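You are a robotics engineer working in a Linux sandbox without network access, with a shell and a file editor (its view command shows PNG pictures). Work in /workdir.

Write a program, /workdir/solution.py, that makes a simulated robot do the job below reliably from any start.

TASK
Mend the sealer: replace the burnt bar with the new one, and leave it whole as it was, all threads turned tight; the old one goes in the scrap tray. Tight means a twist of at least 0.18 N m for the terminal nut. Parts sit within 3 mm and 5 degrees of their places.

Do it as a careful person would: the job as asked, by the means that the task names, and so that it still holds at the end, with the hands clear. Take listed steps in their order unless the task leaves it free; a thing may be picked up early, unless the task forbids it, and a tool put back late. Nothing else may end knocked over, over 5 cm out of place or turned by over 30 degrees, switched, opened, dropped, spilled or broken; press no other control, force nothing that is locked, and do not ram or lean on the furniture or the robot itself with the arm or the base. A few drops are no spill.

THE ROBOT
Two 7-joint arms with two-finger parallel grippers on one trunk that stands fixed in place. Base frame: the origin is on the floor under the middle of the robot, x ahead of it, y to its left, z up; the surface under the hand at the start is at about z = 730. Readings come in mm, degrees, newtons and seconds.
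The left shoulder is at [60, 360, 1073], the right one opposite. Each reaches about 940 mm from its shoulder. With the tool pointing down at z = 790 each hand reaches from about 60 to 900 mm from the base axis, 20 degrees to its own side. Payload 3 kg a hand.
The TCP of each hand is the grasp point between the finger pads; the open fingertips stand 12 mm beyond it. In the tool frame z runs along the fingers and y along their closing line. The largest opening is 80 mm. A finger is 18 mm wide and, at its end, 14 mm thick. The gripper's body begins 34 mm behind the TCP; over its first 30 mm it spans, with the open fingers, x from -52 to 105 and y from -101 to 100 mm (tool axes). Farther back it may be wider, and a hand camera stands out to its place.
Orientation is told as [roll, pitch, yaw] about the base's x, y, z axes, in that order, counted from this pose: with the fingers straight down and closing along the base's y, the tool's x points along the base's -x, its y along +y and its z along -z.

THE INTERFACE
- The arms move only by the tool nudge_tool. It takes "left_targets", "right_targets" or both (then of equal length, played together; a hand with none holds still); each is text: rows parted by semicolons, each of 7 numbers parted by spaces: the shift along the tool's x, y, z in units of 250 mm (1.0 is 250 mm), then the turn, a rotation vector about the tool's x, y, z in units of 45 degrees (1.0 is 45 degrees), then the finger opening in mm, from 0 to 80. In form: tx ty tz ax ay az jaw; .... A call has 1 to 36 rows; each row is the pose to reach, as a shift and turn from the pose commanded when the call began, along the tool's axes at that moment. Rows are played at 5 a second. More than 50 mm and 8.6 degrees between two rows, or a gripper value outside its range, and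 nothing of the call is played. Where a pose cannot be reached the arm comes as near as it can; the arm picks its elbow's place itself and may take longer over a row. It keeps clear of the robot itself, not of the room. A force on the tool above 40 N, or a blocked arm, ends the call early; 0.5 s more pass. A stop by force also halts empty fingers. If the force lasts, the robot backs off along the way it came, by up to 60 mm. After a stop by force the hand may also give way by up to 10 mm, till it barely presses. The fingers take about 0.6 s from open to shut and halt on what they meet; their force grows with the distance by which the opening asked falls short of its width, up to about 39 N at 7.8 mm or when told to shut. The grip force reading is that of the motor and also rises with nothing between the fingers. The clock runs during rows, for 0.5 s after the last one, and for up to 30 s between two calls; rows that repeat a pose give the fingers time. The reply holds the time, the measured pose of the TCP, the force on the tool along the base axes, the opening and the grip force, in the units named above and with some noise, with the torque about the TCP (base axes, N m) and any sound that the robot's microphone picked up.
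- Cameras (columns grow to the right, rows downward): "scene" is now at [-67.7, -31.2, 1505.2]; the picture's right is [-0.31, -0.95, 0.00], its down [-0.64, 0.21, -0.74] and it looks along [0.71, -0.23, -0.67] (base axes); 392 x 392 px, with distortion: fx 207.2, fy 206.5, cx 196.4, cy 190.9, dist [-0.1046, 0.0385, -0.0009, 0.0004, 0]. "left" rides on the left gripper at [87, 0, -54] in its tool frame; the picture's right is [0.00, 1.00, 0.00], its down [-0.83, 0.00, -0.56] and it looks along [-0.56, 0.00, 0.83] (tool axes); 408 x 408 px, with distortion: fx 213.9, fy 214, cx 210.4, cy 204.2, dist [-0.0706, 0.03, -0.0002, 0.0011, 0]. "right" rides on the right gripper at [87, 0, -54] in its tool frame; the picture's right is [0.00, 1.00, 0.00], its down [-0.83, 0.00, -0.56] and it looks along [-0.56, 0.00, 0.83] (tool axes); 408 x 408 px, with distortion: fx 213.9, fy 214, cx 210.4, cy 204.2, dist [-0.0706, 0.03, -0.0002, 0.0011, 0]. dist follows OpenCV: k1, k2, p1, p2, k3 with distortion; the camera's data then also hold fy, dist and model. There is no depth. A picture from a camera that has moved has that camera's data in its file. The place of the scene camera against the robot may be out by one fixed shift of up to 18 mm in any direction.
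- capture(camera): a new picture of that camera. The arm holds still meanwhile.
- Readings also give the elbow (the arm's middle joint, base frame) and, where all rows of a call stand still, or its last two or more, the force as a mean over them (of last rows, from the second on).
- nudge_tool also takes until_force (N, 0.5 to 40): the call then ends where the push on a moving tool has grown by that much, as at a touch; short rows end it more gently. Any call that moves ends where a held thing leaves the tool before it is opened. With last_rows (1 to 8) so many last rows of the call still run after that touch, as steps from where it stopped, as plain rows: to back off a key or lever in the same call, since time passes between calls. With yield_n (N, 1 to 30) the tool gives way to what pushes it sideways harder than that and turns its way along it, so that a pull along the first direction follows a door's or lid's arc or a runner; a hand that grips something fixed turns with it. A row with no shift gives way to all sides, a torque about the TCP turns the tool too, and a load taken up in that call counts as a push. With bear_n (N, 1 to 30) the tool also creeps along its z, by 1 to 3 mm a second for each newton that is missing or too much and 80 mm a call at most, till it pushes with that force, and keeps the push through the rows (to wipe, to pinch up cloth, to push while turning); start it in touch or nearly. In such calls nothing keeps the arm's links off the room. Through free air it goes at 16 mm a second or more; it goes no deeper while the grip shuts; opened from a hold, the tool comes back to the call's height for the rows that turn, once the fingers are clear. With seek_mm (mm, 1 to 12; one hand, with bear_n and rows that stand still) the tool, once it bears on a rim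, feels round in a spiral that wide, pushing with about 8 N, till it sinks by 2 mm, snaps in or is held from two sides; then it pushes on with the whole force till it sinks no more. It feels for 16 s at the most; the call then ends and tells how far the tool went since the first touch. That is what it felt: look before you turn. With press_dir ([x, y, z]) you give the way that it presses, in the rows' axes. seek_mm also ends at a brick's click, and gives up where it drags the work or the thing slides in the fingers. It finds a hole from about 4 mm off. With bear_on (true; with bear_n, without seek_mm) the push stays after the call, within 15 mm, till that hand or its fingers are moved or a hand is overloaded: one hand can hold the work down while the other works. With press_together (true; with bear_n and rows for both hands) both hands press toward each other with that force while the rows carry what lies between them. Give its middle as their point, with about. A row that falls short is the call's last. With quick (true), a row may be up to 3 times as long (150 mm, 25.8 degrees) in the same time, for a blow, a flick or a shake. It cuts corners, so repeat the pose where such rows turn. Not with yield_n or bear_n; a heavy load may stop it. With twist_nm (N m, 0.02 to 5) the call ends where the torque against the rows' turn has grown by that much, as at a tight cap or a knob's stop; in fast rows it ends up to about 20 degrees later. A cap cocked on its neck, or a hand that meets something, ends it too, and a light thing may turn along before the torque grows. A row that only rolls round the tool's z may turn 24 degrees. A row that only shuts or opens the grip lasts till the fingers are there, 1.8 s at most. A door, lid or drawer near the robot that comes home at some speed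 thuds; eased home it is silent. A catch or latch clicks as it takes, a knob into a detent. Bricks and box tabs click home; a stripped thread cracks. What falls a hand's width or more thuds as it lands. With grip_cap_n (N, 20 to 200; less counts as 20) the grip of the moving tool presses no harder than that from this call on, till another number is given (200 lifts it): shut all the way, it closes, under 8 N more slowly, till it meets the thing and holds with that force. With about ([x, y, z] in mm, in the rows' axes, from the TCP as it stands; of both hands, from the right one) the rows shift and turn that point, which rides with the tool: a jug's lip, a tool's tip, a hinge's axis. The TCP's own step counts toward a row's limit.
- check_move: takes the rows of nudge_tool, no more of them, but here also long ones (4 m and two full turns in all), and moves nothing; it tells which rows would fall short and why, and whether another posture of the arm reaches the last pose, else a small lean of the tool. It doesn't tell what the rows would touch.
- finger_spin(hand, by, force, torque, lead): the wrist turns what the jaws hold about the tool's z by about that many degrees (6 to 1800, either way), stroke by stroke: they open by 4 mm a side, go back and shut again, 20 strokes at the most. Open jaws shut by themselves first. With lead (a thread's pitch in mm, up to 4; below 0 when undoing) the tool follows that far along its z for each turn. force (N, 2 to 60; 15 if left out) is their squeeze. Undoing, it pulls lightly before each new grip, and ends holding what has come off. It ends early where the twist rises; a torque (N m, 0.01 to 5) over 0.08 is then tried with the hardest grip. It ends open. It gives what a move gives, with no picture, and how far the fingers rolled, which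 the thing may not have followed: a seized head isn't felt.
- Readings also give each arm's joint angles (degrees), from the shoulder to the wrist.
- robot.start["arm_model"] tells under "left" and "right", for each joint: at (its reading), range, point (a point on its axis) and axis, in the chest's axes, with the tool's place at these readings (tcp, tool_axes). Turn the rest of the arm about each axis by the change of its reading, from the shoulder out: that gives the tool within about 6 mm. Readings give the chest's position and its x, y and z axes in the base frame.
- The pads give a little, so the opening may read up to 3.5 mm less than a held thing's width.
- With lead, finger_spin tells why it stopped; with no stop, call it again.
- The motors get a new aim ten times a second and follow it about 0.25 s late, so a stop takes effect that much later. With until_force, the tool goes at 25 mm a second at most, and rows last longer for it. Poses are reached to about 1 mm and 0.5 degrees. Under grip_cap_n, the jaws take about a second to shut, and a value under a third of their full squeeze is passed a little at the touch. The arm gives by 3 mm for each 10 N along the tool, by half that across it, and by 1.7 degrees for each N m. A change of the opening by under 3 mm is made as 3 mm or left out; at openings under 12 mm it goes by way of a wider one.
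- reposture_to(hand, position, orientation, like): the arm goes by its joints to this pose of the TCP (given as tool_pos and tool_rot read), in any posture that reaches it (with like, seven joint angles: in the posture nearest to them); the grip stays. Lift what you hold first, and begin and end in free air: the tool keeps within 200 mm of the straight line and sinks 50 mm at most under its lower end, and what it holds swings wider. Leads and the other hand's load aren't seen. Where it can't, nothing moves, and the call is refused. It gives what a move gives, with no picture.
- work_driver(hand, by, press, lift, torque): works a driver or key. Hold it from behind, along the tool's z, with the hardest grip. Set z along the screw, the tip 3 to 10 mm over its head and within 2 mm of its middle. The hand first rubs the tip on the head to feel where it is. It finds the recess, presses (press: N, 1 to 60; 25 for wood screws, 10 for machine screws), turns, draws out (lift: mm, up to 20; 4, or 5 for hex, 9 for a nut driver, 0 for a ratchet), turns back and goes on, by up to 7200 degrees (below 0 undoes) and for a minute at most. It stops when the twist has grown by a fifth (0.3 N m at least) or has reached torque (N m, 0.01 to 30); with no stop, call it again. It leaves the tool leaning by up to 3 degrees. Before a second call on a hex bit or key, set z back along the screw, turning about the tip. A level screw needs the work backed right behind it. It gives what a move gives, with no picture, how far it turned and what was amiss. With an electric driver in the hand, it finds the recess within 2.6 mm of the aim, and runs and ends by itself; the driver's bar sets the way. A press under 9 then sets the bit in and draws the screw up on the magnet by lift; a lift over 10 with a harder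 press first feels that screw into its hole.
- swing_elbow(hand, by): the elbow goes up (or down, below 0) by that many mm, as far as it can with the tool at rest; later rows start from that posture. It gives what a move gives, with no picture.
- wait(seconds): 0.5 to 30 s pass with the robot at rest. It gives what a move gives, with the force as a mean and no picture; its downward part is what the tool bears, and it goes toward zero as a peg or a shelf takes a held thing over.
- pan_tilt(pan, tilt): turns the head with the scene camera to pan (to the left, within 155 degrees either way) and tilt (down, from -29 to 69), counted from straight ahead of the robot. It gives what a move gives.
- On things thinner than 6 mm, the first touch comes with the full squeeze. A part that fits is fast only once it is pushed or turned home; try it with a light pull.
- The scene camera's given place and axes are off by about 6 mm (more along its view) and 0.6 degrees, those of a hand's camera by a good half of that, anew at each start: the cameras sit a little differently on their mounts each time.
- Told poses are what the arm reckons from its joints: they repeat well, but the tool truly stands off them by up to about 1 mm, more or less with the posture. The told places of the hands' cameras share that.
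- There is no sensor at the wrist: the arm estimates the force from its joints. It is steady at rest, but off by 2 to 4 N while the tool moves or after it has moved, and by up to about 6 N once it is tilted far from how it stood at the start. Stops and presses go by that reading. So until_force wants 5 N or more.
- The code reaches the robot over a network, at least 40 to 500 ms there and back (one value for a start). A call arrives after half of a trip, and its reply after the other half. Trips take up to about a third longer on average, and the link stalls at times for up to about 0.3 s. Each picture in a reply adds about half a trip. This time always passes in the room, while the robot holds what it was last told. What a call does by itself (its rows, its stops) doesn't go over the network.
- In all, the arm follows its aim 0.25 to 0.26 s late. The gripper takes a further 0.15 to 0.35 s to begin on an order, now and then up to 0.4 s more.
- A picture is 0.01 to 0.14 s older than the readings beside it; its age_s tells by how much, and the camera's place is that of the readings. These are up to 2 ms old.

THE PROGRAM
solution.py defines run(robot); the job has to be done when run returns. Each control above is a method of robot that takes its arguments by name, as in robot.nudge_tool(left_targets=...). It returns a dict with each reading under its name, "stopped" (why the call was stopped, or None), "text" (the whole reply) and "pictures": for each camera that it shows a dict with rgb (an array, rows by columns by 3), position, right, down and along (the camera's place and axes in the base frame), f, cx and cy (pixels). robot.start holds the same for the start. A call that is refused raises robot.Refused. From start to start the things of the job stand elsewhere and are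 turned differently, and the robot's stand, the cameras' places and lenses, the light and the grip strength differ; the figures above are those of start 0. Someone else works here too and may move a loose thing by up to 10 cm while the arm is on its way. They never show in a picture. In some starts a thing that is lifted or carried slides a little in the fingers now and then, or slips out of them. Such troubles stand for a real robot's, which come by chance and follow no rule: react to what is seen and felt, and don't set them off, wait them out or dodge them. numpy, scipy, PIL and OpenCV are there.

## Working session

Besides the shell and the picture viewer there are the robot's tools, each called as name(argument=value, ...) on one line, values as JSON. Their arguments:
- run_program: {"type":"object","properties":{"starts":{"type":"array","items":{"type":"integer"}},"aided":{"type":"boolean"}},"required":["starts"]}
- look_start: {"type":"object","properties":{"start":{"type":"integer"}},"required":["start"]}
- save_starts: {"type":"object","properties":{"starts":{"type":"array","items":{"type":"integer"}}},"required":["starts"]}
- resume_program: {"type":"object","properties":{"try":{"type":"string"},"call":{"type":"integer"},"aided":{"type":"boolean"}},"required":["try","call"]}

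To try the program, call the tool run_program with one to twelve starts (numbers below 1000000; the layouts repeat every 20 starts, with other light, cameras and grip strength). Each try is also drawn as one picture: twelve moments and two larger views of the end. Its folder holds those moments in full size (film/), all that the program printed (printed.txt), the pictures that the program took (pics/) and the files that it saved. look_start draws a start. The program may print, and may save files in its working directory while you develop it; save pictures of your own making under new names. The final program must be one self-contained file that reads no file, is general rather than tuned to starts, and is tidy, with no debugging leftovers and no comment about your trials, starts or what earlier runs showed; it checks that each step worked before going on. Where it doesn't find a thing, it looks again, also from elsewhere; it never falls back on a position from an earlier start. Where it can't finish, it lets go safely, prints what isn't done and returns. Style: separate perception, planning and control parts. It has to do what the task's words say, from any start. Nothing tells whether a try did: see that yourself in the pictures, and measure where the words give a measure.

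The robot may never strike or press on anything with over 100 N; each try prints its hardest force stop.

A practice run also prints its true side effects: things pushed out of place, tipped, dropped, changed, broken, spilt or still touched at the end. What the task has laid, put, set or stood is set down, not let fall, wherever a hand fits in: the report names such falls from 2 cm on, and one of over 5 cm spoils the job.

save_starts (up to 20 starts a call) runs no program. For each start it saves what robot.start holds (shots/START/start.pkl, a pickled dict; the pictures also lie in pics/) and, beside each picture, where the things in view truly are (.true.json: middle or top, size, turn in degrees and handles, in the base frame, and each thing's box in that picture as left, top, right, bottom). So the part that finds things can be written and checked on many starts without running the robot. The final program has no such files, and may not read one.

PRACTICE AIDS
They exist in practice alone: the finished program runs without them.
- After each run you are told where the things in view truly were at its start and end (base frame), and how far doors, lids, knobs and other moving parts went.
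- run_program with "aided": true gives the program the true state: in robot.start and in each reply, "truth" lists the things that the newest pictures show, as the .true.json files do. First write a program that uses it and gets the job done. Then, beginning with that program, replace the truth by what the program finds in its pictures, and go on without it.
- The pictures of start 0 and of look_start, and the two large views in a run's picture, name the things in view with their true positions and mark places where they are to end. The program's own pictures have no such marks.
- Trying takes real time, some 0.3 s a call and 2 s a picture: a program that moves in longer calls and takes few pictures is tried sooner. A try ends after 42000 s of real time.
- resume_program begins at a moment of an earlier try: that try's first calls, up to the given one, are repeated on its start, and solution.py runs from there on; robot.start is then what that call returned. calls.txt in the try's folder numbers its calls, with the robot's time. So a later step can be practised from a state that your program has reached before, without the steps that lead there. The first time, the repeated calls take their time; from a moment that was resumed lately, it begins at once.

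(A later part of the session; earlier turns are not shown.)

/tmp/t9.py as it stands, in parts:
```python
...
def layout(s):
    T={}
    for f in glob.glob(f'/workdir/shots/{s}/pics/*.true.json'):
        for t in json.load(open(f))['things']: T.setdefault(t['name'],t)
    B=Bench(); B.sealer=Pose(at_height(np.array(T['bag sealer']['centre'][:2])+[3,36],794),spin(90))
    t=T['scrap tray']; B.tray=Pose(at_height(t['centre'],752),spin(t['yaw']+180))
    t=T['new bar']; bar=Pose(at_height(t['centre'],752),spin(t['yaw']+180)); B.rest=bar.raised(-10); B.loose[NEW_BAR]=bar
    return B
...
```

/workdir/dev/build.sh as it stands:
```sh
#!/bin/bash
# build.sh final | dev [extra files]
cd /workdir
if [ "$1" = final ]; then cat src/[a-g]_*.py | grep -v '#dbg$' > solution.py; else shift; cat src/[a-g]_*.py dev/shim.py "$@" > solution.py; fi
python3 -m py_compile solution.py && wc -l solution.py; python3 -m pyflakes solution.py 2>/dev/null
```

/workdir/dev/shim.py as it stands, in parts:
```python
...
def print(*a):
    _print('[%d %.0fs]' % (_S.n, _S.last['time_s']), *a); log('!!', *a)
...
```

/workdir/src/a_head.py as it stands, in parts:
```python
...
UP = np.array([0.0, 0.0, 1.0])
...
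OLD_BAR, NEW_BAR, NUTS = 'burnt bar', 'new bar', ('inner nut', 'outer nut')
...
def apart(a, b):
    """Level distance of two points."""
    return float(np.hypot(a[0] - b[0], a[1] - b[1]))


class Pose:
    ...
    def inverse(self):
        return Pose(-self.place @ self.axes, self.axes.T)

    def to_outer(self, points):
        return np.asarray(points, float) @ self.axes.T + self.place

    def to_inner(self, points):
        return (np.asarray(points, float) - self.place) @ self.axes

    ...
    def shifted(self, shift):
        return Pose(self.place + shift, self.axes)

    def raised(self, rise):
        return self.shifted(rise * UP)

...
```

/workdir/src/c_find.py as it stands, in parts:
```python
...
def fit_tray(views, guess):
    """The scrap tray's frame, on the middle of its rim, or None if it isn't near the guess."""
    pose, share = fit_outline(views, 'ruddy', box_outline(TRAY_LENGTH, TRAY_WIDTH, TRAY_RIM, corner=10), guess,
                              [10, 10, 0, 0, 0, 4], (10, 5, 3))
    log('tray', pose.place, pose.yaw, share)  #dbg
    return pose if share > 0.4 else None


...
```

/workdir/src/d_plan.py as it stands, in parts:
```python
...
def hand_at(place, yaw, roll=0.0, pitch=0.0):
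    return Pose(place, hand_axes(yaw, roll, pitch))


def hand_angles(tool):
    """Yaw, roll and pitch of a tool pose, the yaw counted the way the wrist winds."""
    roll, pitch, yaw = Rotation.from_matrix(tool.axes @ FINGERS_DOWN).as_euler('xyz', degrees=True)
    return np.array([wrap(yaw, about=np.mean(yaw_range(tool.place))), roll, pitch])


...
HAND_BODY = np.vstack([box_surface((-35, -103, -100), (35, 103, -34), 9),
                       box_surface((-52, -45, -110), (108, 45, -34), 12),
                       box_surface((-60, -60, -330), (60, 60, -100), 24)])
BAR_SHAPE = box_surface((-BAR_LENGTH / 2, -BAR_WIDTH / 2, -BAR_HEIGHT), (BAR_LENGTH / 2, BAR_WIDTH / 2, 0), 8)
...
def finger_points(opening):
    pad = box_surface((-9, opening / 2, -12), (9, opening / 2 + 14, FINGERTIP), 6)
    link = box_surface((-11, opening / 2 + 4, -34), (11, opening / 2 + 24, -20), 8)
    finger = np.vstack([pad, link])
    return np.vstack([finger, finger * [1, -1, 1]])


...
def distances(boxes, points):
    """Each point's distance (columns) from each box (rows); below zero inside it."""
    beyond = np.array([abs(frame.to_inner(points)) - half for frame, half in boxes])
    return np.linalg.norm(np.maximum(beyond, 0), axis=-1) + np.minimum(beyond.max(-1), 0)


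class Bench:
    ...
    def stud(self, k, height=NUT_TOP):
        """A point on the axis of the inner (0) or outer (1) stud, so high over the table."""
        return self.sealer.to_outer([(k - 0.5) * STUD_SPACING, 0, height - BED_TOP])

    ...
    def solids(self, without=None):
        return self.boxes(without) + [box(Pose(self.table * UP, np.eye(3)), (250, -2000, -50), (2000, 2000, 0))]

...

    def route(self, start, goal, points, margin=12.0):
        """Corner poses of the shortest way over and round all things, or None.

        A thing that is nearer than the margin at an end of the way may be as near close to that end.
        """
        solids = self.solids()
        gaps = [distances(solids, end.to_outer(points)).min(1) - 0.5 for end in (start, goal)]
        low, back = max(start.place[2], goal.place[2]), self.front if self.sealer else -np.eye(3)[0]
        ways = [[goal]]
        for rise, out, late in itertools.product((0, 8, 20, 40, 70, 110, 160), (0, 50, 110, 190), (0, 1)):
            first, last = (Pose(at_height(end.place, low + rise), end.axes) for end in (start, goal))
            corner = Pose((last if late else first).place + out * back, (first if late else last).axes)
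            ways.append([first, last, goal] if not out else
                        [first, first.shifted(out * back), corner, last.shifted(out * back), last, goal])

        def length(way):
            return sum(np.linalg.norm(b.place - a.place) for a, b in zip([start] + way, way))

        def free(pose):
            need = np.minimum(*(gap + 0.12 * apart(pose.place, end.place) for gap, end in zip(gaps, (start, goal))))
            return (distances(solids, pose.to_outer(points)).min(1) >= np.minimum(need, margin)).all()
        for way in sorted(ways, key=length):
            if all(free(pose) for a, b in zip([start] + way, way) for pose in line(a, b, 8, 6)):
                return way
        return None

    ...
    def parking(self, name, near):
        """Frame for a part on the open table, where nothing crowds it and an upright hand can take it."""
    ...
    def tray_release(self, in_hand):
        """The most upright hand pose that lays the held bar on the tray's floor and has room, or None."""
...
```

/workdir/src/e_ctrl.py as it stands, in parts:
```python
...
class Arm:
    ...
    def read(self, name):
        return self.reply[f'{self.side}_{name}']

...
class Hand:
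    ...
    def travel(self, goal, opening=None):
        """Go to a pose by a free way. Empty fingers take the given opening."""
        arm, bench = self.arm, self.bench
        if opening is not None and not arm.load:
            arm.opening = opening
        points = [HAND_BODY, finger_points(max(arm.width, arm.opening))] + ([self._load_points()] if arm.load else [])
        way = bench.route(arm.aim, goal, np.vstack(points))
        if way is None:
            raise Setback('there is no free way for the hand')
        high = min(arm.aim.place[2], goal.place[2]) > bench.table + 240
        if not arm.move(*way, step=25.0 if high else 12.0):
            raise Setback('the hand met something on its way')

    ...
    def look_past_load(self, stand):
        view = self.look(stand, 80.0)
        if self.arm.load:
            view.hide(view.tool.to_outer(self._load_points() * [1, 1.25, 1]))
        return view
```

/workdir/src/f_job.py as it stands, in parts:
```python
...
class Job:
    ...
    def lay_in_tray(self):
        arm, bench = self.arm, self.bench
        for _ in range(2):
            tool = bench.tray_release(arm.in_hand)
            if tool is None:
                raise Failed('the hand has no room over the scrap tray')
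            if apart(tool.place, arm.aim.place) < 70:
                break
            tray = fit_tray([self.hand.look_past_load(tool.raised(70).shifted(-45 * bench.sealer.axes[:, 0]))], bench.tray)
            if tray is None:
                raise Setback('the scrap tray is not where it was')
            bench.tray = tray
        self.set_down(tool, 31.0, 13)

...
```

```bash
cd /workdir && cat > /tmp/t10.py <<'E'
exec(open('/tmp/t9.py').read().split("if __name__")[0])
for s in (8,13,7):
    B=layout(s); B.mounted=set()
    for k in (0,1): B.loose[NUTS[k]]=B.parking(NUTS[k],B.stud(k))
    ih=hand_at(3.8*UP,0).inverse(); t=B.tray_release(ih); P=np.vstack([HAND_BODY,finger_points(24),ih.to_outer(BAR_SHAPE)])
    st=t.raised(70).shifted(-45*B.sealer.axes[:,0]); print(s,B.sealer.to_inner(t.place),hand_angles(t))
    for p in (st,t.raised(70),t.raised(45),t.raised(21),t): print('  ',distances(B.solids(),p.to_outer(P)).min(1).round(0)[:14])
E
python3 /tmp/t10.py
```

```text
8 [-206.75  126.78  -42.86] [ 87. -12.   0.]
   [ 67.  72.  93.  98.  36.  18. 152. 109. 256.  70.  53.  82.  62.  53.]
   [ 62.  67.  92.  96.  31.  11. 152.  99. 216.  70.  56.  56.  63.  52.]
   [ 56.  58.  82.  86.   9.  11. 137.  86. 216.  45.  33.  33.  39.  28.]
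   [ 34.  57.  67.  73.   7.  13. 123.  80. 218.  21.  17.  17.  18.   7.]
   [ 14.  57.  60.  66.   7.  17. 110.  79. 221.  -0.  17.  17.  11.   3.]
13 [-147.76  128.52  -44.5 ] [87. -8.  0.]
   [ 62.  68.  86.  89.  22.  10. 145.  83. 205.  70.  52.  81.  60.  53.]
   [ 62.  69.  75.  76.  23.  12. 145.  60. 168.  70.  55.  55.  60.  52.]
   [ 50.  61.  50.  52.   7.  12. 130.  40. 168.  45.  32.  32.  36.  28.]
   [ 27.  40.  28.  30.   7.  14. 116.  31. 171.  21.  17.  17.  15.   7.]
   [  6.  20.  14.  18.   7.  17. 104.  30. 175.  -0.  17.  17.  12.   3.]
7 [-211.   169.   -46.2] [77.  0.  0.]
   [ 78.  94. 119. 124.  57.  50. 161. 136. 275.  70.  52.  80.  53.  57.]
   [ 65.  87. 108. 114.  37.  41. 161. 118. 237.  70.  55.  55.  54.  54.]
   [ 41.  82.  97. 103.  37.  41. 147. 113. 237.  45.  32.  32.  30.  30.]
   [ 23.  82.  92.  98.  37.  41. 133. 113. 238.  21.  17.  17.  10.  10.]
   [ 19.  82.  92.  98.  37.  41. 122. 113. 242.   0.  17.  17.   8.   8.]
```

```bash
cd /workdir && python3 - <<'E'
p='src/e_ctrl.py'; s=open(p).read()
s=s.replace("""        way = bench.route(arm.aim, goal, np.vstack(points))
""","""        way = bench.route(arm.aim, goal, np.vstack(points), 12.0) or bench.route(arm.aim, goal, np.vstack(points), 5.0)
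""")
open(p,'w').write(s)
p='src/d_plan.py'; s=open(p).read()
s=s.replace("points, margin=12.0)","points, margin)")
open(p,'w').write(s)
p='src/f_job.py'; s=open(p).read()
s=s.replace("""            tray = fit_tray([self.hand.look_past_load(tool.raised(70).shifted(-45 * bench.sealer.axes[:, 0]))], bench.tray)
""","""            stand = tool.shifted(70 * UP + 25 * bench.front - 45 * bench.sealer.axes[:, 0])
            tray = fit_tray([self.hand.look_past_load(stand)], bench.tray)
""")
s=s.replace("if apart(tool.place, arm.aim.place) < 70:","if apart(tool.place, arm.aim.place) < 75:")
open(p,'w').write(s)
E
dev/build.sh dev
```

```text
1309 solution.py
```

run_program(starts=[3,5,13,17], aided=true)

```text
start 3: the program ran to its end; ended at 1016 s after 416 calls; force stops 0; side effects: none; picture: runs/020_start3/film.png
truly, at the start (base frame, mm): new bar middle [507.0, -140.0, 747.0], turned -94.0 degrees; terminal nut middle [638.0, -145.0, 811.0], turned -90.0 degrees; terminal nut middle [638.0, -345.0, 811.0], turned -90.0 degrees; burnt bar middle [638.0, -245.0, 799.0], turned -90.0 degrees; sealer scrap top [492.0, -412.0, 734.0], turned -73.0 degrees; sealer press arm middle [638.0, -448.0, 987.0], turned to 100.0 degrees (shut 0.0, open 100.0); scrap tray middle [492.0, -412.0, 741.0], turned -73.0 degrees; filling funnel middle [658.0, 90.0, 782.0], turned -90.0 degrees; thumb nut middle [518.0, 120.0, 737.0], turned -90.0 degrees; bar rest middle [507.0, -140.0, 736.0], turned -94.0 degrees; funnel rest middle [658.0, 90.0, 745.0], turned -90.0 degrees; bag sealer middle [635.0, -281.0, 788.0], turned -90.0 degrees; ring arm middle [503.0, 248.0, 738.0], turned 0.0 degrees; filling stand base middle [638.0, 250.0, 819.0], turned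 -90.0 degrees; spacer sleeve middle [583.0, 375.0, 797.0], turned -90.0 degrees
truly, at the end (base frame, mm): new bar middle [635.0, -245.0, 799.0], turned -90.0 degrees; terminal nut middle [635.0, -145.0, 811.0], turned 15.0 degrees; terminal nut middle [635.0, -345.0, 811.0], turned 64.0 degrees; burnt bar middle [489.0, -412.0, 739.0], turned -73.0 degrees; sealer scrap top [489.0, -413.0, 734.0], turned -73.0 degrees; sealer press arm middle [635.0, -448.0, 987.0], turned to 100.0 degrees (shut 0.0, open 100.0); bag sealer middle [632.0, -281.0, 788.0], turned -90.0 degrees; bar rest middle [508.0, -140.0, 736.0], turned -94.0 degrees; spacer sleeve middle [583.0, 375.0, 797.0], turned -90.0 degrees; scrap tray middle [489.0, -413.0, 741.0], turned -73.0 degrees; bag spout middle [528.0, 445.0, 763.0], turned -90.0 degrees; sealer leaflet middle [859.0, -239.0, 863.0], turned -84.0 degrees; ring arm middle [503.0, 248.0, 738.0], turned 0.0 degrees; filling stand base middle [638.0, 250.0, 819.0], turned -90.0 degrees; thumb nut middle [518.0, 120.0, 737.0], turned -90.0 degrees; filling funnel middle [658.0, 90.0, 782.0], turned -90.0 degrees
truly, parts that move: sealer press arm turns from 0 (shut) to 100 (open) degrees: 100 at the start, 100 to 100 on the way, 100 at the end

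start 5: the program ran to its end; ended at 921 s after 426 calls; force stops 0; side effects: none; picture: runs/020_start5/film.png
truly, at the start (base frame, mm): new bar middle [477.0, -87.0, 747.0], turned -88.0 degrees; terminal nut middle [688.0, -45.0, 811.0], turned -90.0 degrees; terminal nut middle [688.0, -245.0, 811.0], turned -90.0 degrees; burnt bar middle [688.0, -145.0, 799.0], turned -90.0 degrees; sealer scrap top [561.0, -301.0, 734.0], turned -87.0 degrees; sealer press arm middle [688.0, -348.0, 987.0], turned to 100.0 degrees (shut 0.0, open 100.0); scrap tray middle [561.0, -301.0, 741.0], turned -87.0 degrees; filling funnel middle [708.0, 190.0, 782.0], turned -90.0 degrees; thumb nut middle [568.0, 220.0, 737.0], turned -90.0 degrees; funnel rest middle [708.0, 190.0, 745.0], turned -90.0 degrees; bag sealer middle [685.0, -181.0, 788.0], turned -90.0 degrees; bar rest middle [477.0, -87.0, 736.0], turned -88.0 degrees; filling stand base middle [688.0, 350.0, 819.0], turned -90.0 degrees; ring arm middle [553.0, 348.0, 738.0], turned 0.0 degrees; sealer leaflet middle [871.0, -281.0, 863.0], turned -87.0 degrees
truly, at the end (base frame, mm): new bar middle [683.0, -144.0, 799.0], turned -89.0 degrees; terminal nut middle [682.0, -45.0, 811.0], turned 22.0 degrees; terminal nut middle [685.0, -245.0, 811.0], turned 25.0 degrees; burnt bar middle [555.0, -302.0, 739.0], turned -87.0 degrees; sealer scrap top [557.0, -301.0, 734.0], turned -87.0 degrees; sealer press arm middle [687.0, -348.0, 987.0], turned to 100.0 degrees (shut 0.0, open 100.0); bag sealer middle [681.0, -181.0, 788.0], turned -89.0 degrees; bar rest middle [477.0, -87.0, 736.0], turned -88.0 degrees; scrap tray middle [557.0, -301.0, 741.0], turned -87.0 degrees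; sealer leaflet middle [871.0, -281.0, 863.0], turned -87.0 degrees; ring arm middle [553.0, 348.0, 738.0], turned 0.0 degrees; spacer sleeve middle [633.0, 475.0, 797.0], turned -90.0 degrees; thumb nut middle [568.0, 220.0, 737.0], turned -90.0 degrees; bag spout middle [578.0, 545.0, 763.0], turned -90.0 degrees; filling funnel middle [708.0, 190.0, 782.0], turned -90.0 degrees; filling stand base middle [688.0, 350.0, 819.0], turned -90.0 degrees
truly, parts that move: sealer press arm turns from 0 (shut) to 100 (open) degrees: 100 at the start, 100 to 100 on the way, 100 at the end

start 13: the program ran to its end; ended at 497 s after 151 calls; force stops 0; side effects: sealer bar burnt is still touched; picture: runs/020_start13/film.png
truly, at the start (base frame, mm): new bar middle [467.0, -150.0, 747.0], turned -99.0 degrees; terminal nut middle [688.0, -45.0, 811.0], turned -90.0 degrees; terminal nut middle [688.0, -245.0, 811.0], turned -90.0 degrees; burnt bar middle [688.0, -145.0, 799.0], turned -90.0 degrees; sealer scrap top [564.0, -293.0, 734.0], turned -93.0 degrees; sealer press arm middle [688.0, -348.0, 987.0], turned to 100.0 degrees (shut 0.0, open 100.0); thumb nut middle [568.0, 220.0, 737.0], turned -90.0 degrees; filling funnel middle [708.0, 190.0, 782.0], turned -90.0 degrees; funnel rest middle [708.0, 190.0, 745.0], turned -90.0 degrees; bar rest middle [467.0, -150.0, 736.0], turned -99.0 degrees; scrap tray middle [564.0, -293.0, 741.0], turned -93.0 degrees; ring arm middle [553.0, 348.0, 738.0], turned 0.0 degrees; bag sealer middle [685.0, -181.0, 788.0], turned -90.0 degrees; filling stand base middle [688.0, 350.0, 819.0], turned -90.0 degrees
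truly, at the end (base frame, mm): new bar middle [467.0, -150.0, 747.0], turned -99.0 degrees; terminal nut middle [578.0, -34.0, 737.0], turned 23.0 degrees; terminal nut middle [579.0, -104.0, 737.0], turned 104.0 degrees; burnt bar middle [538.0, -336.0, 808.0], turned -93.0 degrees; sealer scrap top [564.0, -293.0, 734.0], turned -93.0 degrees; scrap tray middle [564.0, -293.0, 741.0], turned -93.0 degrees; bar rest middle [467.0, -150.0, 736.0], turned -99.0 degrees; sealer press arm middle [688.0, -348.0, 987.0], turned to 100.0 degrees (shut 0.0, open 100.0); bag sealer middle [685.0, -181.0, 788.0], turned -90.0 degrees; sealer leaflet middle [866.0, -167.0, 863.0], turned -91.0 degrees; ring arm middle [553.0, 348.0, 738.0], turned 0.0 degrees; spacer sleeve middle [633.0, 475.0, 797.0], turned -90.0 degrees; thumb nut middle [568.0, 220.0, 737.0], turned -90.0 degrees; bag spout middle [578.0, 545.0, 763.0], turned -90.0 degrees; filling stand base middle [688.0, 350.0, 819.0], turned -90.0 degrees; filling funnel middle [708.0, 190.0, 782.0], turned -90.0 degrees
truly, parts that move: sealer press arm turns from 0 (shut) to 100 (open) degrees: 100 at the start, 100 to 100 on the way, 100 at the end
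[106 382s] Setback: the scrap tray is not where it was.
[115 405s] Setback: the scrap tray is not where it was.
[124 428s] Setback: the scrap tray is not where it was.
[133 451s] Setback: the scrap tray is not where it was.
[142 474s] Setback: the scrap tray is not where it was.
[151 497s] Setback: the scrap tray is not where it was.
[151 497s] le "solution.py", line 1255, in run
    Job(robot).mend()
    ~~~~~~~~~~~~~~~^^
  File "solution.py", line 1247, in mend
    self.attempt(self.scrap_old_bar)
    ~~~~~~~~~~~~^^^^^^^^^^^^^^^^^^^^
  File "solution.py", line 1239, in attempt
    raise Failed('trying again did not help')
<run_path>.Failed: trying again did not help

start 17: the program ran to its end; ended at 886 s after 403 calls; force stops 0; side effects: none; picture: runs/020_start17/film.png
truly, at the start (base frame, mm): new bar middle [541.0, -56.0, 747.0], turned -89.0 degrees; terminal nut middle [688.0, -95.0, 811.0], turned -90.0 degrees; terminal nut middle [688.0, -295.0, 811.0], turned -90.0 degrees; burnt bar middle [688.0, -195.0, 799.0], turned -90.0 degrees; sealer scrap top [517.0, -352.0, 734.0], turned -80.0 degrees; sealer press arm middle [688.0, -398.0, 987.0], turned to 100.0 degrees (shut 0.0, open 100.0); scrap tray middle [517.0, -352.0, 741.0], turned -80.0 degrees; bag sealer middle [685.0, -231.0, 788.0], turned -90.0 degrees; bar rest middle [541.0, -56.0, 736.0], turned -89.0 degrees; thumb nut middle [568.0, 170.0, 737.0], turned -90.0 degrees; sealer leaflet middle [875.0, -282.0, 863.0], turned -100.0 degrees; filling funnel middle [708.0, 140.0, 782.0], turned -90.0 degrees
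truly, at the end (base frame, mm): new bar middle [687.0, -196.0, 799.0], turned -90.0 degrees; terminal nut middle [688.0, -95.0, 811.0], turned 32.0 degrees; terminal nut middle [687.0, -295.0, 811.0], turned 38.0 degrees; burnt bar middle [516.0, -353.0, 739.0], turned -80.0 degrees; sealer scrap top [517.0, -352.0, 734.0], turned -80.0 degrees; sealer press arm middle [687.0, -398.0, 987.0], turned to 100.0 degrees (shut 0.0, open 100.0); bag sealer middle [684.0, -231.0, 788.0], turned -90.0 degrees; bar rest middle [541.0, -56.0, 736.0], turned -89.0 degrees; sealer leaflet middle [875.0, -282.0, 863.0], turned -100.0 degrees; scrap tray middle [517.0, -352.0, 741.0], turned -80.0 degrees; spacer sleeve middle [633.0, 425.0, 797.0], turned -90.0 degrees; ring arm middle [553.0, 298.0, 738.0], turned 0.0 degrees; bag spout middle [578.0, 495.0, 763.0], turned -90.0 degrees; thumb nut middle [568.0, 170.0, 737.0], turned -90.0 degrees; filling funnel middle [708.0, 140.0, 782.0], turned -90.0 degrees; filling stand base middle [688.0, 300.0, 819.0], turned -90.0 degrees
truly, parts that move: sealer press arm turns from 0 (shut) to 100 (open) degrees: 100 at the start, 100 to 100 on the way, 100 at the end
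```

```bash
cd /workdir; grep "#" runs/020_start5/trace.txt | cut -c5-150 | grep -v "rings\|tray score"; echo; grep "# tray \|# bed" runs/020_start13/trace.txt | grep -v score | head -5| cut -c5-150; for s in 3 17; do echo; grep "# bed\|# tight\|# seek\|# calibrated 9\|# bar [bt]" runs/020_start$s/trace.txt | cut -c5-140; done
```

```text
 calibrated 2 1.00 207.68 [-0.16  0.92 -3.77] [ 686.98 -140.23  794.  ] 89.84
 calibrated 5 1.00 200.37 [-2.74  1.88  2.21] [ 687.41 -144.19  794.  ] 89.76
 calibrated 9 0.98 200.22 [-3.85  1.23  1.81] [ 687.96 -144.25  794.6 ] 90.12
 bed [-0.06  0.09] 0.09 [ 687.89 -144.16  794.6 ] 0.62 0.89
 sealer by bed ([-2. -2.  0.] 90.21)
 tray [ 561.15 -299.1   752.6 ] 92.80 0.94
 bar new bar [0.77 0.81 0.61 0.39 0.33] ([475.88 -85.44 752.49] 92.14 1.33) 1.00
 nut on stud 0 [-0.23 -0.16  0.18]
 nut on stud 0 [-0.25  0.    6.15]
 set down inner nut True [ 0.79 -0.51  0.25]
 nut on stud 1 [ 0.4  -0.32  0.05]
 nut on stud 1 [ 0.14 -0.26  6.06]
 set down outer nut True [ 0.13 -0.26  0.46]
 bed [-0.37 -0.05] 0.03 [ 687.53 -144.2   794.6 ] 0.81 0.89
 tray [ 559.73 -301.27  752.6 ] 92.88 1.00
 set down burnt bar True [ 0.02  0.2  -0.22]
 sealer by bed ([-2. -4.  0.] 90.24)
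 tray [ 557.27 -299.58  752.6 ] 92.93 0.98
 bar burnt bar [0.82 0.68 0.45 0.42 0.4 ] ([ 554.52 -302.45  740.03] 92.73 1.44) 0.96
 bar new bar [0.79 0.82 0.6  0.38 0.34] ([476.01 -85.63 752.21] 92.18 1.24) 0.99
 bed [-0.04 -0.12] -0.03 [ 687.48 -144.32  794.6 ] 0.61 0.92
 bar at [476.66 -86.77 752.16] 92.04 0.57 1.00
 bar in hand [0.03 0.14 1.05] [0.84 0.15 0.35] 1.00
 bar in hand [0.04 0.19 1.52] [0.79 0.59 0.38] 1.00
 bar try 0 0 False [ 0.1  -0.04 17.58]
 bar in hand [0.03 0.15 1.37] [0.75 0.57 0.37] 1.00
 seated [-0.05  0.4   0.67]
 lies [0.36 0.37 0.04] 0.30 1.00
 bed [-0.03  0.04] -0.01 [ 687.45 -144.28  794.6 ] 0.54 0.89
 nut in hand [-0.09 -0.09 -1.4 ] [-0.29  0.18 -1.52]
 seek [-5.52  0.26 -6.48]
 nut on stud 1 [-5.64  0.04  6.25]
 nut on stud 1 [-5.63  0.05  2.91]
 nut on stud 1 [-5.23  0.26  0.77]
 tight 77 0.03 0.07 0.20 [ 0.03 -0.06  0.09  0.13  0.21  0.14  0.41  0.39]
 nut on stud 1 [-5.66  0.48 -0.11]
 bed [-3.44  0.44] 1.39 [ 684.01 -143.84  794.6 ] 0.62 0.88
 nut in hand [ 0.28  0.25 -0.3 ] [-0.11  0.19 -0.24]
 seek [-0.96  0.84 -6.05]
 nut on stud 0 [-0.56 -0.27  6.02]
 nut on stud 0 [-0.78 -0.41  3.14]
 nut on stud 0 [-0.91 -0.39  1.28]
 nut on stud 0 [-1.08 -0.02  1.14]
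 nut on stud 0 [-0.88 -0.36  0.81]
 tight 57 0.04 0.07 0.30 [0.07 0.3  0.17 0.06 0.1  0.22 0.37 0.36]
 nut on stud 0 [-1.04 -1.2  -0.21]
 sealer by bed ([-2. -4.  0.] 91.58)
 tray [ 557.01 -299.05  752.6 ] 92.96 0.90
 bar burnt bar [0.84 0.69 0.47 0.46 0.39] ([ 553.91 -301.32  741.59] 92.62 3.34) 0.98

 bed [0.11 0.26] 0.00 [ 688.59 -145.19  794.5 ] 0.67 0.89
 tray [ 564.55 -292.31  752.5 ] 87.12 0.80
 bed [-0.7  -0.32] 0.17 [ 687.88 -145.51  794.5 ] 0.63 0.92
 tray [ 563.4  -292.25  752.5 ] 87.13 0.00
 tray [ 564.51 -293.    752.5 ] 87.00 0.77

 calibrated 9 0.99 199.90 [-3.59 -0.47 -1.34] [ 637.21 -243.81  794.1 ] 90.11
 bed [-0.06  0.1 ] 0.10 [ 637.14 -243.71  794.1 ] 0.51 0.88
 bed [-0.43  0.21] -0.17 [ 636.71 -243.5   794.1 ] 0.55 0.88
 bar burnt bar [0.77 0.66 0.4  0.4  0.39] ([ 489.37 -411.97  742.5 ] 106.76 2.61) 0.97
 bed [ 0.02 -0.02] 0.12 [ 636.72 -243.53  794.1 ] 0.59 0.96
 bar try 0 0 False [-0.38 -0.43 16.78]
 bed [-0.06  0.01] -0.04 [ 636.67 -243.51  794.1 ] 0.69 0.93
 seek [-2.65  0.24 -6.19]
 tight 78 0.07 0.07 0.20 [0.07 0.16 0.25 0.12 0.2  0.41 0.42 0.45]
 bed [-1.18  0.44] 0.48 [ 635.49 -243.07  794.1 ] 0.62 0.90
 seek [-0.13 -0.32 -6.61]
 tight 64 0.07 0.08 0.31 [-0.09 -0.03  0.23  0.07  0.24  0.31  0.39  0.55]
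 bar burnt bar [0.77 0.66 0.4  0.4  0.4 ] ([ 489.22 -412.03  742.62] 106.78 3.08) 0.97

 calibrated 9 0.97 199.80 [-3.89 -3.03 -5.62] [ 688.25 -195.25  793.7 ] 90.01
 bed [0.21 0.17] 0.05 [ 688.46 -195.09  793.7 ] 0.43 0.90
 bed [-0.35  0.  ] 0.04 [ 688.11 -195.08  793.7 ] 0.43 0.89
 bar burnt bar [0.82 0.7  0.46 0.54 0.48] ([ 516.23 -351.26  742.55] 99.80 0.73) 0.98
 bed [-0.11 -0.26] 0.01 [ 688.01 -195.34  793.7 ] 0.53 0.99
 bar try 0 0 False [ 0.21  0.15 17.14]
 bed [ 0.07 -0.03] -0.05 [ 688.07 -195.37  793.7 ] 0.43 0.90
 seek [-1.24  0.11 -6.12]
 tight 75 0.05 0.05 0.17 [0.03 0.08 0.12 0.25 0.12 0.32 0.37 0.46]
 bed [0.24 0.63] -0.08 [ 688.31 -194.75  793.7 ] 0.43 0.90
 seek [ 0.21 -0.81 -6.59]
 tight 55 0.04 0.07 0.24 [0.21 0.24 0.2  0.   0.27 0.35 0.23 0.43]
 bar burnt bar [0.82 0.7  0.45 0.54 0.48] ([ 516.22 -351.49  742.46] 99.80 0.79) 0.99
```

```bash
cd /workdir; wc -l src/*; cat src/a_head.py src/b_perc.py
```

```text
  130 src/a_head.py
  216 src/b_perc.py
  122 src/c_find.py
  205 src/d_plan.py
  162 src/e_ctrl.py
  420 src/f_job.py
 1255 total
"""Mend the bag sealer: take off both terminal nuts, lay the burnt bar in the scrap tray,
set the new bar on the studs and screw the nuts tight again.

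Lengths are in mm, angles in degrees, forces in N. The right arm works, the left one stands aside.
The file has four parts: perception, planning, control, and the job itself.
"""
import itertools

import cv2
import numpy as np
from scipy import ndimage, optimize
from scipy.spatial.transform import Rotation

# Sizes of the parts. Heights on the sealer count from the table.
STUD_SPACING = 200.0
BODY_TOP, BED_TOP, STUD_TOP = 60.0, 64.0, 86.0
BED_LENGTH, BED_WIDTH = 240.0, 32.0
BAR_LENGTH, BAR_WIDTH, BAR_HEIGHT = 230.0, 24.0, 10.0
TAPE_LENGTH, TAPE_WIDTH = 170.0, 23.4
NUT_HEIGHT, NUT_WIDTH, RING_RADIUS = 15.0, 27.0, 8.85
NUT_TOP = BED_TOP + BAR_HEIGHT + NUT_HEIGHT
TRAY_LENGTH, TRAY_WIDTH, TRAY_RIM, TRAY_FLOOR, TRAY_WALL = 270.0, 75.0, 22.0, 4.0, 3.0
REST_HEIGHT = 12.0
PITCH, THREAD_LENGTH = 1.0, 5.6
TABLE_ROUGHLY = 730.0

# The hand.
FINGERTIP = 12.0
CAMERA_LEAD = 87.0
NUT_OPENING, BAR_OPENING = 44.0, 40.0
NUT_WIDTHS, BAR_WIDTHS = (23.5, 29.0), (20.5, 27.0)
NUT_GRIP_HEIGHT = 14.0
SHOULDER = np.array([60.0, -360.0])

UP = np.array([0.0, 0.0, 1.0])
FINGERS_DOWN = np.diag([-1.0, 1.0, -1.0])
OLD_BAR, NEW_BAR, NUTS = 'burnt bar', 'new bar', ('inner nut', 'outer nut')


class Setback(Exception):
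    """A step went wrong in a way that a fresh look and another try may mend."""


class Failed(Exception):
    """The job cannot go on."""


def turn(vector):
    """Rotation matrix of a rotation vector in degrees."""
    return Rotation.from_rotvec(np.radians(vector)).as_matrix()


def turn_vector(matrix):
    return np.degrees(Rotation.from_matrix(matrix).as_rotvec())


def spin(yaw):
    return turn([0.0, 0.0, yaw])


def hand_axes(yaw, roll=0.0, pitch=0.0):
    """Tool axes with the fingers down, leant by roll and pitch and then turned by yaw."""
    return Rotation.from_euler('xyz', [roll, pitch, yaw], degrees=True).as_matrix() @ FINGERS_DOWN


def heading(vector):
    return float(np.degrees(np.arctan2(vector[1], vector[0])))


def wrap(angle, period=360.0, about=0.0):
    """The equal angle that lies nearest to `about`."""
    return (angle - about + period / 2) % period - period / 2 + about


def unit(vector):
    return vector / np.linalg.norm(vector, axis=-1, keepdims=True)


def at_height(point, z):
    return np.array([point[0], point[1], z], float)


def apart(a, b):
    """Level distance of two points."""
    return float(np.hypot(a[0] - b[0], a[1] - b[1]))


class Pose:
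    """A place and a set of axes (the columns of `axes`)."""

    def __init__(self, place, axes):
        self.place, self.axes = np.array(place, float), np.array(axes, float)

    def __matmul__(self, other):
        return Pose(self.to_outer(other.place), self.axes @ other.axes)

    def inverse(self):
        return Pose(-self.place @ self.axes, self.axes.T)

    def to_outer(self, points):
        return np.asarray(points, float) @ self.axes.T + self.place

    def to_inner(self, points):
        return (np.asarray(points, float) - self.place) @ self.axes

    def varied(self, change):
        """Shifted along and turned about its own axes by the six numbers of `change`."""
        return self @ Pose(change[:3], turn(change[3:6]))

    def shifted(self, shift):
        return Pose(self.place + shift, self.axes)

    def raised(self, rise):
        return self.shifted(rise * UP)

    @property
    def yaw(self):
        return heading(self.axes[:, 0])

    @property
    def tilt(self):
        return float(np.degrees(np.arccos(np.clip(self.axes[2, 2], -1, 1))))


NO_CHANGE = Pose(np.zeros(3), np.eye(3))


def mean_pose(poses):
    return Pose(np.mean([pose.place for pose in poses], 0),
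                Rotation.from_matrix([pose.axes for pose in poses]).mean().as_matrix())


# ============================================================================ perception

BLEED = 0.4


def white_balanced(rgb):
    """The picture as floats, scaled so that its commonest tint (the table's) is grey."""
    image = rgb.astype(np.float32)
    pixels = cv2.GaussianBlur(image, (0, 0), 1.5)[::4, ::4].reshape(-1, 3) + 4
    pixels = pixels[(pixels.min(1) > 20) & (pixels.max(1) < 250)]
    tints, grey = np.log(pixels / pixels[:, 1:2]), np.zeros(3)
    for spread in (0.5, 0.35, 0.25, 0.2):
        near = np.linalg.norm(tints - grey, axis=1) < spread
        if near.sum() > 50:
            grey = np.median(tints[near], axis=0)
    return image / np.exp(grey).astype(np.float32)


def camera_pose(picture):
    axes = np.array([picture['right'], picture['down'], picture['along']], float).T
    return Pose(picture['position'], Rotation.from_matrix(axes).as_matrix())


def ramp(values, low, high):
    return np.clip((values - low) / (high - low), 0, 1)


def colour_maps(rgb, clear):
    """Colour differences, whose steps mark edges, and each pixel's likeness (0 to 1) to the things."""
    colour = white_balanced(rgb)
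    warm = colour[..., 0] - colour[..., 2]
    logs = np.log(cv2.GaussianBlur(colour, (0, 0), 0.8) + 4)
    red, yellow, blue = logs[..., 0] - logs[..., 1], logs[..., 1] - logs[..., 2], logs[..., 2] - logs[..., 0]
    light = logs.mean(2) - np.median(logs.mean(2)[clear > 0])
    burnt = ramp(light, -0.3, -0.9) * ramp(red, 0.6, 0.4) * ramp(blue, 0.3, 0.1)
    return {'warm': warm, 'tan': np.maximum(warm, 0), 'unblue': np.minimum(warm, 0), 'red': colour[..., 0],
            'ruddy': colour[..., 0] - colour[..., 1], 'sooty': 60 * burnt, 'light': light, 'clear': clear,
            'brass': ramp(yellow, 0.3, 0.8) * ramp(red, 0.8, 0.55),
            'sealer': ramp(blue, 0.3, 0.7), 'tray': ramp(red, 0.5, 0.9), OLD_BAR: burnt,
            NEW_BAR: ramp(yellow, 0.15, 0.35) * ramp(red, 0.55, 0.4) * ramp(light, -0.7, -0.1)}


class View:
    """A picture, its colour maps, and the camera that took it."""

    def __init__(self, picture, correction=NO_CHANGE, tool=None, opening=80.0):
        self.told = camera_pose(picture)
        self.camera = self.told @ correction
        self.tool = tool
        self.focal = np.array([picture['f'], picture.get('fy', picture['f'])], float)
        self.centre = np.array([picture['cx'], picture['cy']], float)
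        self.distortion = np.array(picture.get('dist', np.zeros(5)), float)
        rgb = np.asarray(picture['rgb'])
        self.maps = colour_maps(rgb, np.ones(rgb.shape[:2], np.float32))
        if tool is not None:
            gap = opening / 2
            for side in (-1, 1):
                self.hide(tool.to_outer([(x, side * y, z) for x in (-12, 12) for y, z in
                                         ((gap, 14), (gap + 17, 14), (gap, -14), (gap + 5, -40), (gap + 45, -40))]))
            self.maps['clear'][int(self.project(tool.to_outer([[30.0, 0.0, -34.0]]))[0, 1]):] = 0

    def hide(self, points):
        """Take no notice of what a body round these points covers."""
        cv2.fillConvexPoly(self.maps['clear'], cv2.convexHull(self.project(points).astype(np.int32)), 0)

    def project(self, points, camera=None):
        local = (camera or self.camera).to_inner(points)
        x, y = np.moveaxis(np.clip(local[..., :2] / np.maximum(local[..., 2:], 1e-3), -2.5, 2.5), -1, 0)
        k1, k2, p1, p2, k3 = self.distortion
        r2 = x * x + y * y
        radial = 1 + r2 * (k1 + r2 * (k2 + r2 * k3))
        bent = np.stack([x * radial + 2 * p1 * x * y + p2 * (r2 + 2 * x * x),
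                         y * radial + 2 * p2 * x * y + p1 * (r2 + 2 * y * y)], -1)
        return bent * self.focal + self.centre

    def pick(self, name, pixels):
        pixels = np.asarray(pixels, float)
        return ndimage.map_coordinates(self.maps[name], [pixels[..., 1], pixels[..., 0]], order=1)

    def shows(self, pixels):
        return self.pick('clear', pixels) > 0.99


def mean_map(views, name, points):
    """A map's mean, over the views that show them, at points of the room. Zero where none does."""
    total, count = 0.0, 0
    for view in views:
        pixels = view.project(points)
        shown = view.shows(pixels)
        total, count = total + shown * view.pick(name, pixels), count + shown
    return total / np.maximum(count, 1)


class TopView:
    """One map of several views, as it falls on the level plane at height z."""

    def __init__(self, views, name, z, around, reach, cell):
        steps = np.arange(-reach, reach + cell / 2, cell)
        self.cell = cell
        self.points = np.stack(np.meshgrid(around[0] + steps, around[1] + steps, [z], indexing='ij'), -1)[:, :, 0]
        self.values = mean_map(views, name, self.points).astype(np.float32)

    def offsets(self, reach):
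        steps = np.arange(-int(reach / self.cell), int(reach / self.cell) + 1) * self.cell
        return np.meshgrid(steps, steps, indexing='ij')

    def response(self, inside, outside):
        """Mean of the values under one stencil less their mean under another."""
        stencil = (inside / inside.sum() - outside / outside.sum()).astype(np.float32)
        return cv2.filter2D(self.values, -1, stencil, borderType=cv2.BORDER_CONSTANT)

    def best_box(self, length, width, yaws, margin, sign=1):
        """Score and pose of the box that holds most of the values and has least of them round it."""
        x, y = self.offsets(length / 2 + width / 2 + margin)
        best = (-np.inf, None)
        for yaw in yaws:
            c, s = np.cos(np.radians(yaw)), np.sin(np.radians(yaw))
            beyond = np.maximum(abs(x * c + y * s) - length / 2, abs(y * c - x * s) - width / 2)
            score = sign * self.response(beyond <= 0, (beyond > 0) & (beyond < margin))
            peak = np.unravel_index(np.argmax(score), score.shape)
            if score[peak] > best[0]:
                best = (float(score[peak]), Pose(self.points[peak], spin(yaw)))
        return best

    def spots(self, radius, gap, least):
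        """Scores and places of the discs that stand out from their surroundings, clearest first."""
        distance = np.hypot(*self.offsets(radius + gap + 5))
        score = self.response(distance < radius, (distance > radius + gap) & (distance < radius + gap + 5))
        peaks = (score == ndimage.maximum_filter(score, int(2.5 * radius / self.cell))) & (score > least)
        return sorted(zip(score[peaks], self.points[peaks]), key=lambda spot: -spot[0])


def ring_outline(radius=RING_RADIUS):
    angles = np.radians(np.arange(0, 360, 10))
    outward = np.stack([np.cos(angles), np.sin(angles), 0 * angles], 1)
    return lambda eye: (outward * radius, outward)


def box_outline(length, width, depth=0.0, corner=2.0):
    """The silhouette of a box whose top is centred on the origin, seen from `eye`."""
    def outline(eye):
        points, outward = [], []
        for axis, half, span, count in ((0, length / 2, width, 12), (1, width / 2, length, 40)):
            for out in (np.eye(3)[axis], -np.eye(3)[axis]):
                run = np.linspace(corner - span / 2, span / 2 - corner, count)[:, None] * np.cross(UP, out)
                points.append(out * half + run - UP * depth * (eye @ out > half))
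                outward.append(np.tile(out, (count, 1)))
        return np.vstack(points), np.vstack(outward)
    return outline


class Edges:
    """Where a colour map falls most steeply near each point of an outline."""

    def __init__(self, view, name, outline, pose, reach):
        points, outward = outline(pose.to_inner(view.camera.place))
        pixels = view.project(pose.to_outer(points))
        along = unit(view.project(pose.to_outer(points + 0.2 * np.cross(UP, outward))) - pixels + 1e-9)
        across = along[:, ::-1] * [1, -1]
        scale = ((view.project(pose.to_outer(points + 0.2 * outward)) - pixels) * across).sum(1)
        across *= np.sign(scale)[:, None]
        steps = np.arange(-reach - 2, reach + 2.1, 0.5)
        line = pixels[:, None] + steps[:, None] * across[:, None]
        shown = view.shows(line)
        profile = np.mean([view.pick(name, line + k * along[:, None]) for k in (-1, 0, 1)], 0)
        fall = -ndimage.gaussian_filter1d(profile, 2.0, axis=1, order=1, mode='nearest')
        fall = np.where(ndimage.minimum_filter1d(shown, 7, axis=1), fall, -np.inf)[:, 3:-3]
        rows, peak = np.arange(len(points)), 1 + fall[:, 1:-1].argmax(1)
        before, here, after = (fall[rows, peak + k] for k in (-1, 0, 1))
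        visible = shown[:, abs(steps) <= 4].all(1)
        found = visible & (here >= before) & (here >= after) & (here > 0.6) & np.isfinite(before + after)
        before, here, after = before[found], here[found], after[found]
        offset = steps[3:-3][peak[found]] + 0.25 * (before - after) / np.minimum(before - 2 * here + after, -1e-6)
        self.view, self.points, self.across = view, points[found], across[found]
        self.pixels = pixels[found] + offset[:, None] * self.across
        telling = outward[:, :2] ** 2 * abs(scale)[:, None]
        self.telling, self.expected = telling[found], telling[visible].sum(0)

    def misfit(self, pose, bleed=0.0, camera=None):
        """Pixels by which the outline at a pose, widened by the colours' bleed, misses the edges."""
        pixels = self.view.project(pose.to_outer(self.points), camera)
        return ((pixels - self.pixels) * self.across).sum(1) + bleed


def fitting_share(edges, misfits):
    """How much of an outline lies on its edges: of its ends or of its sides, whichever is less."""
    telling = np.vstack([each.telling for each in edges])
    return float(np.min(telling[abs(misfits) < 1.2].sum(0) / np.maximum(sum(each.expected for each in edges), 0.3)))


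def solve(misfit, slack, start=None, noise=0.4):
    """Robust least squares of pixel misfits. `slack` is how far each unknown may be from zero."""
    slack = np.asarray(slack, float)
    values = np.zeros(len(slack)) if start is None else start.copy()
    free = np.flatnonzero(slack)
    for tolerance in (4.0, 2.0, 1.0, 0.8, 0.8):
        base = misfit(values)
        slopes = np.stack([(misfit(values + 0.01 * np.eye(len(slack))[k]) - base) / 0.01 for k in free], 1)
        weights = 1 / (1 + (base / tolerance) ** 2) / noise ** 2
        normal = slopes.T * weights @ slopes + np.diag(slack[free] ** -2)
        values[free] -= np.linalg.solve(normal, slopes.T * weights @ base + values[free] / slack[free] ** 2)
    return values


def fit_outline(views, name, outline, guess, slack, reaches=(7, 4, 3)):
    """Move a pose till its outline lies on the pictures' edges. Gives it with the share that fits."""
    change = np.zeros(7)
    for reach in reaches:
        edges = [Edges(view, name, outline, guess.varied(change), reach) for view in views]

        def misfit(values):
            return np.concatenate([each.misfit(guess.varied(values), values[6]) for each in edges])
        change = solve(misfit, [*slack, BLEED], change)
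    return guess.varied(change), fitting_share(edges, misfit(change))
```

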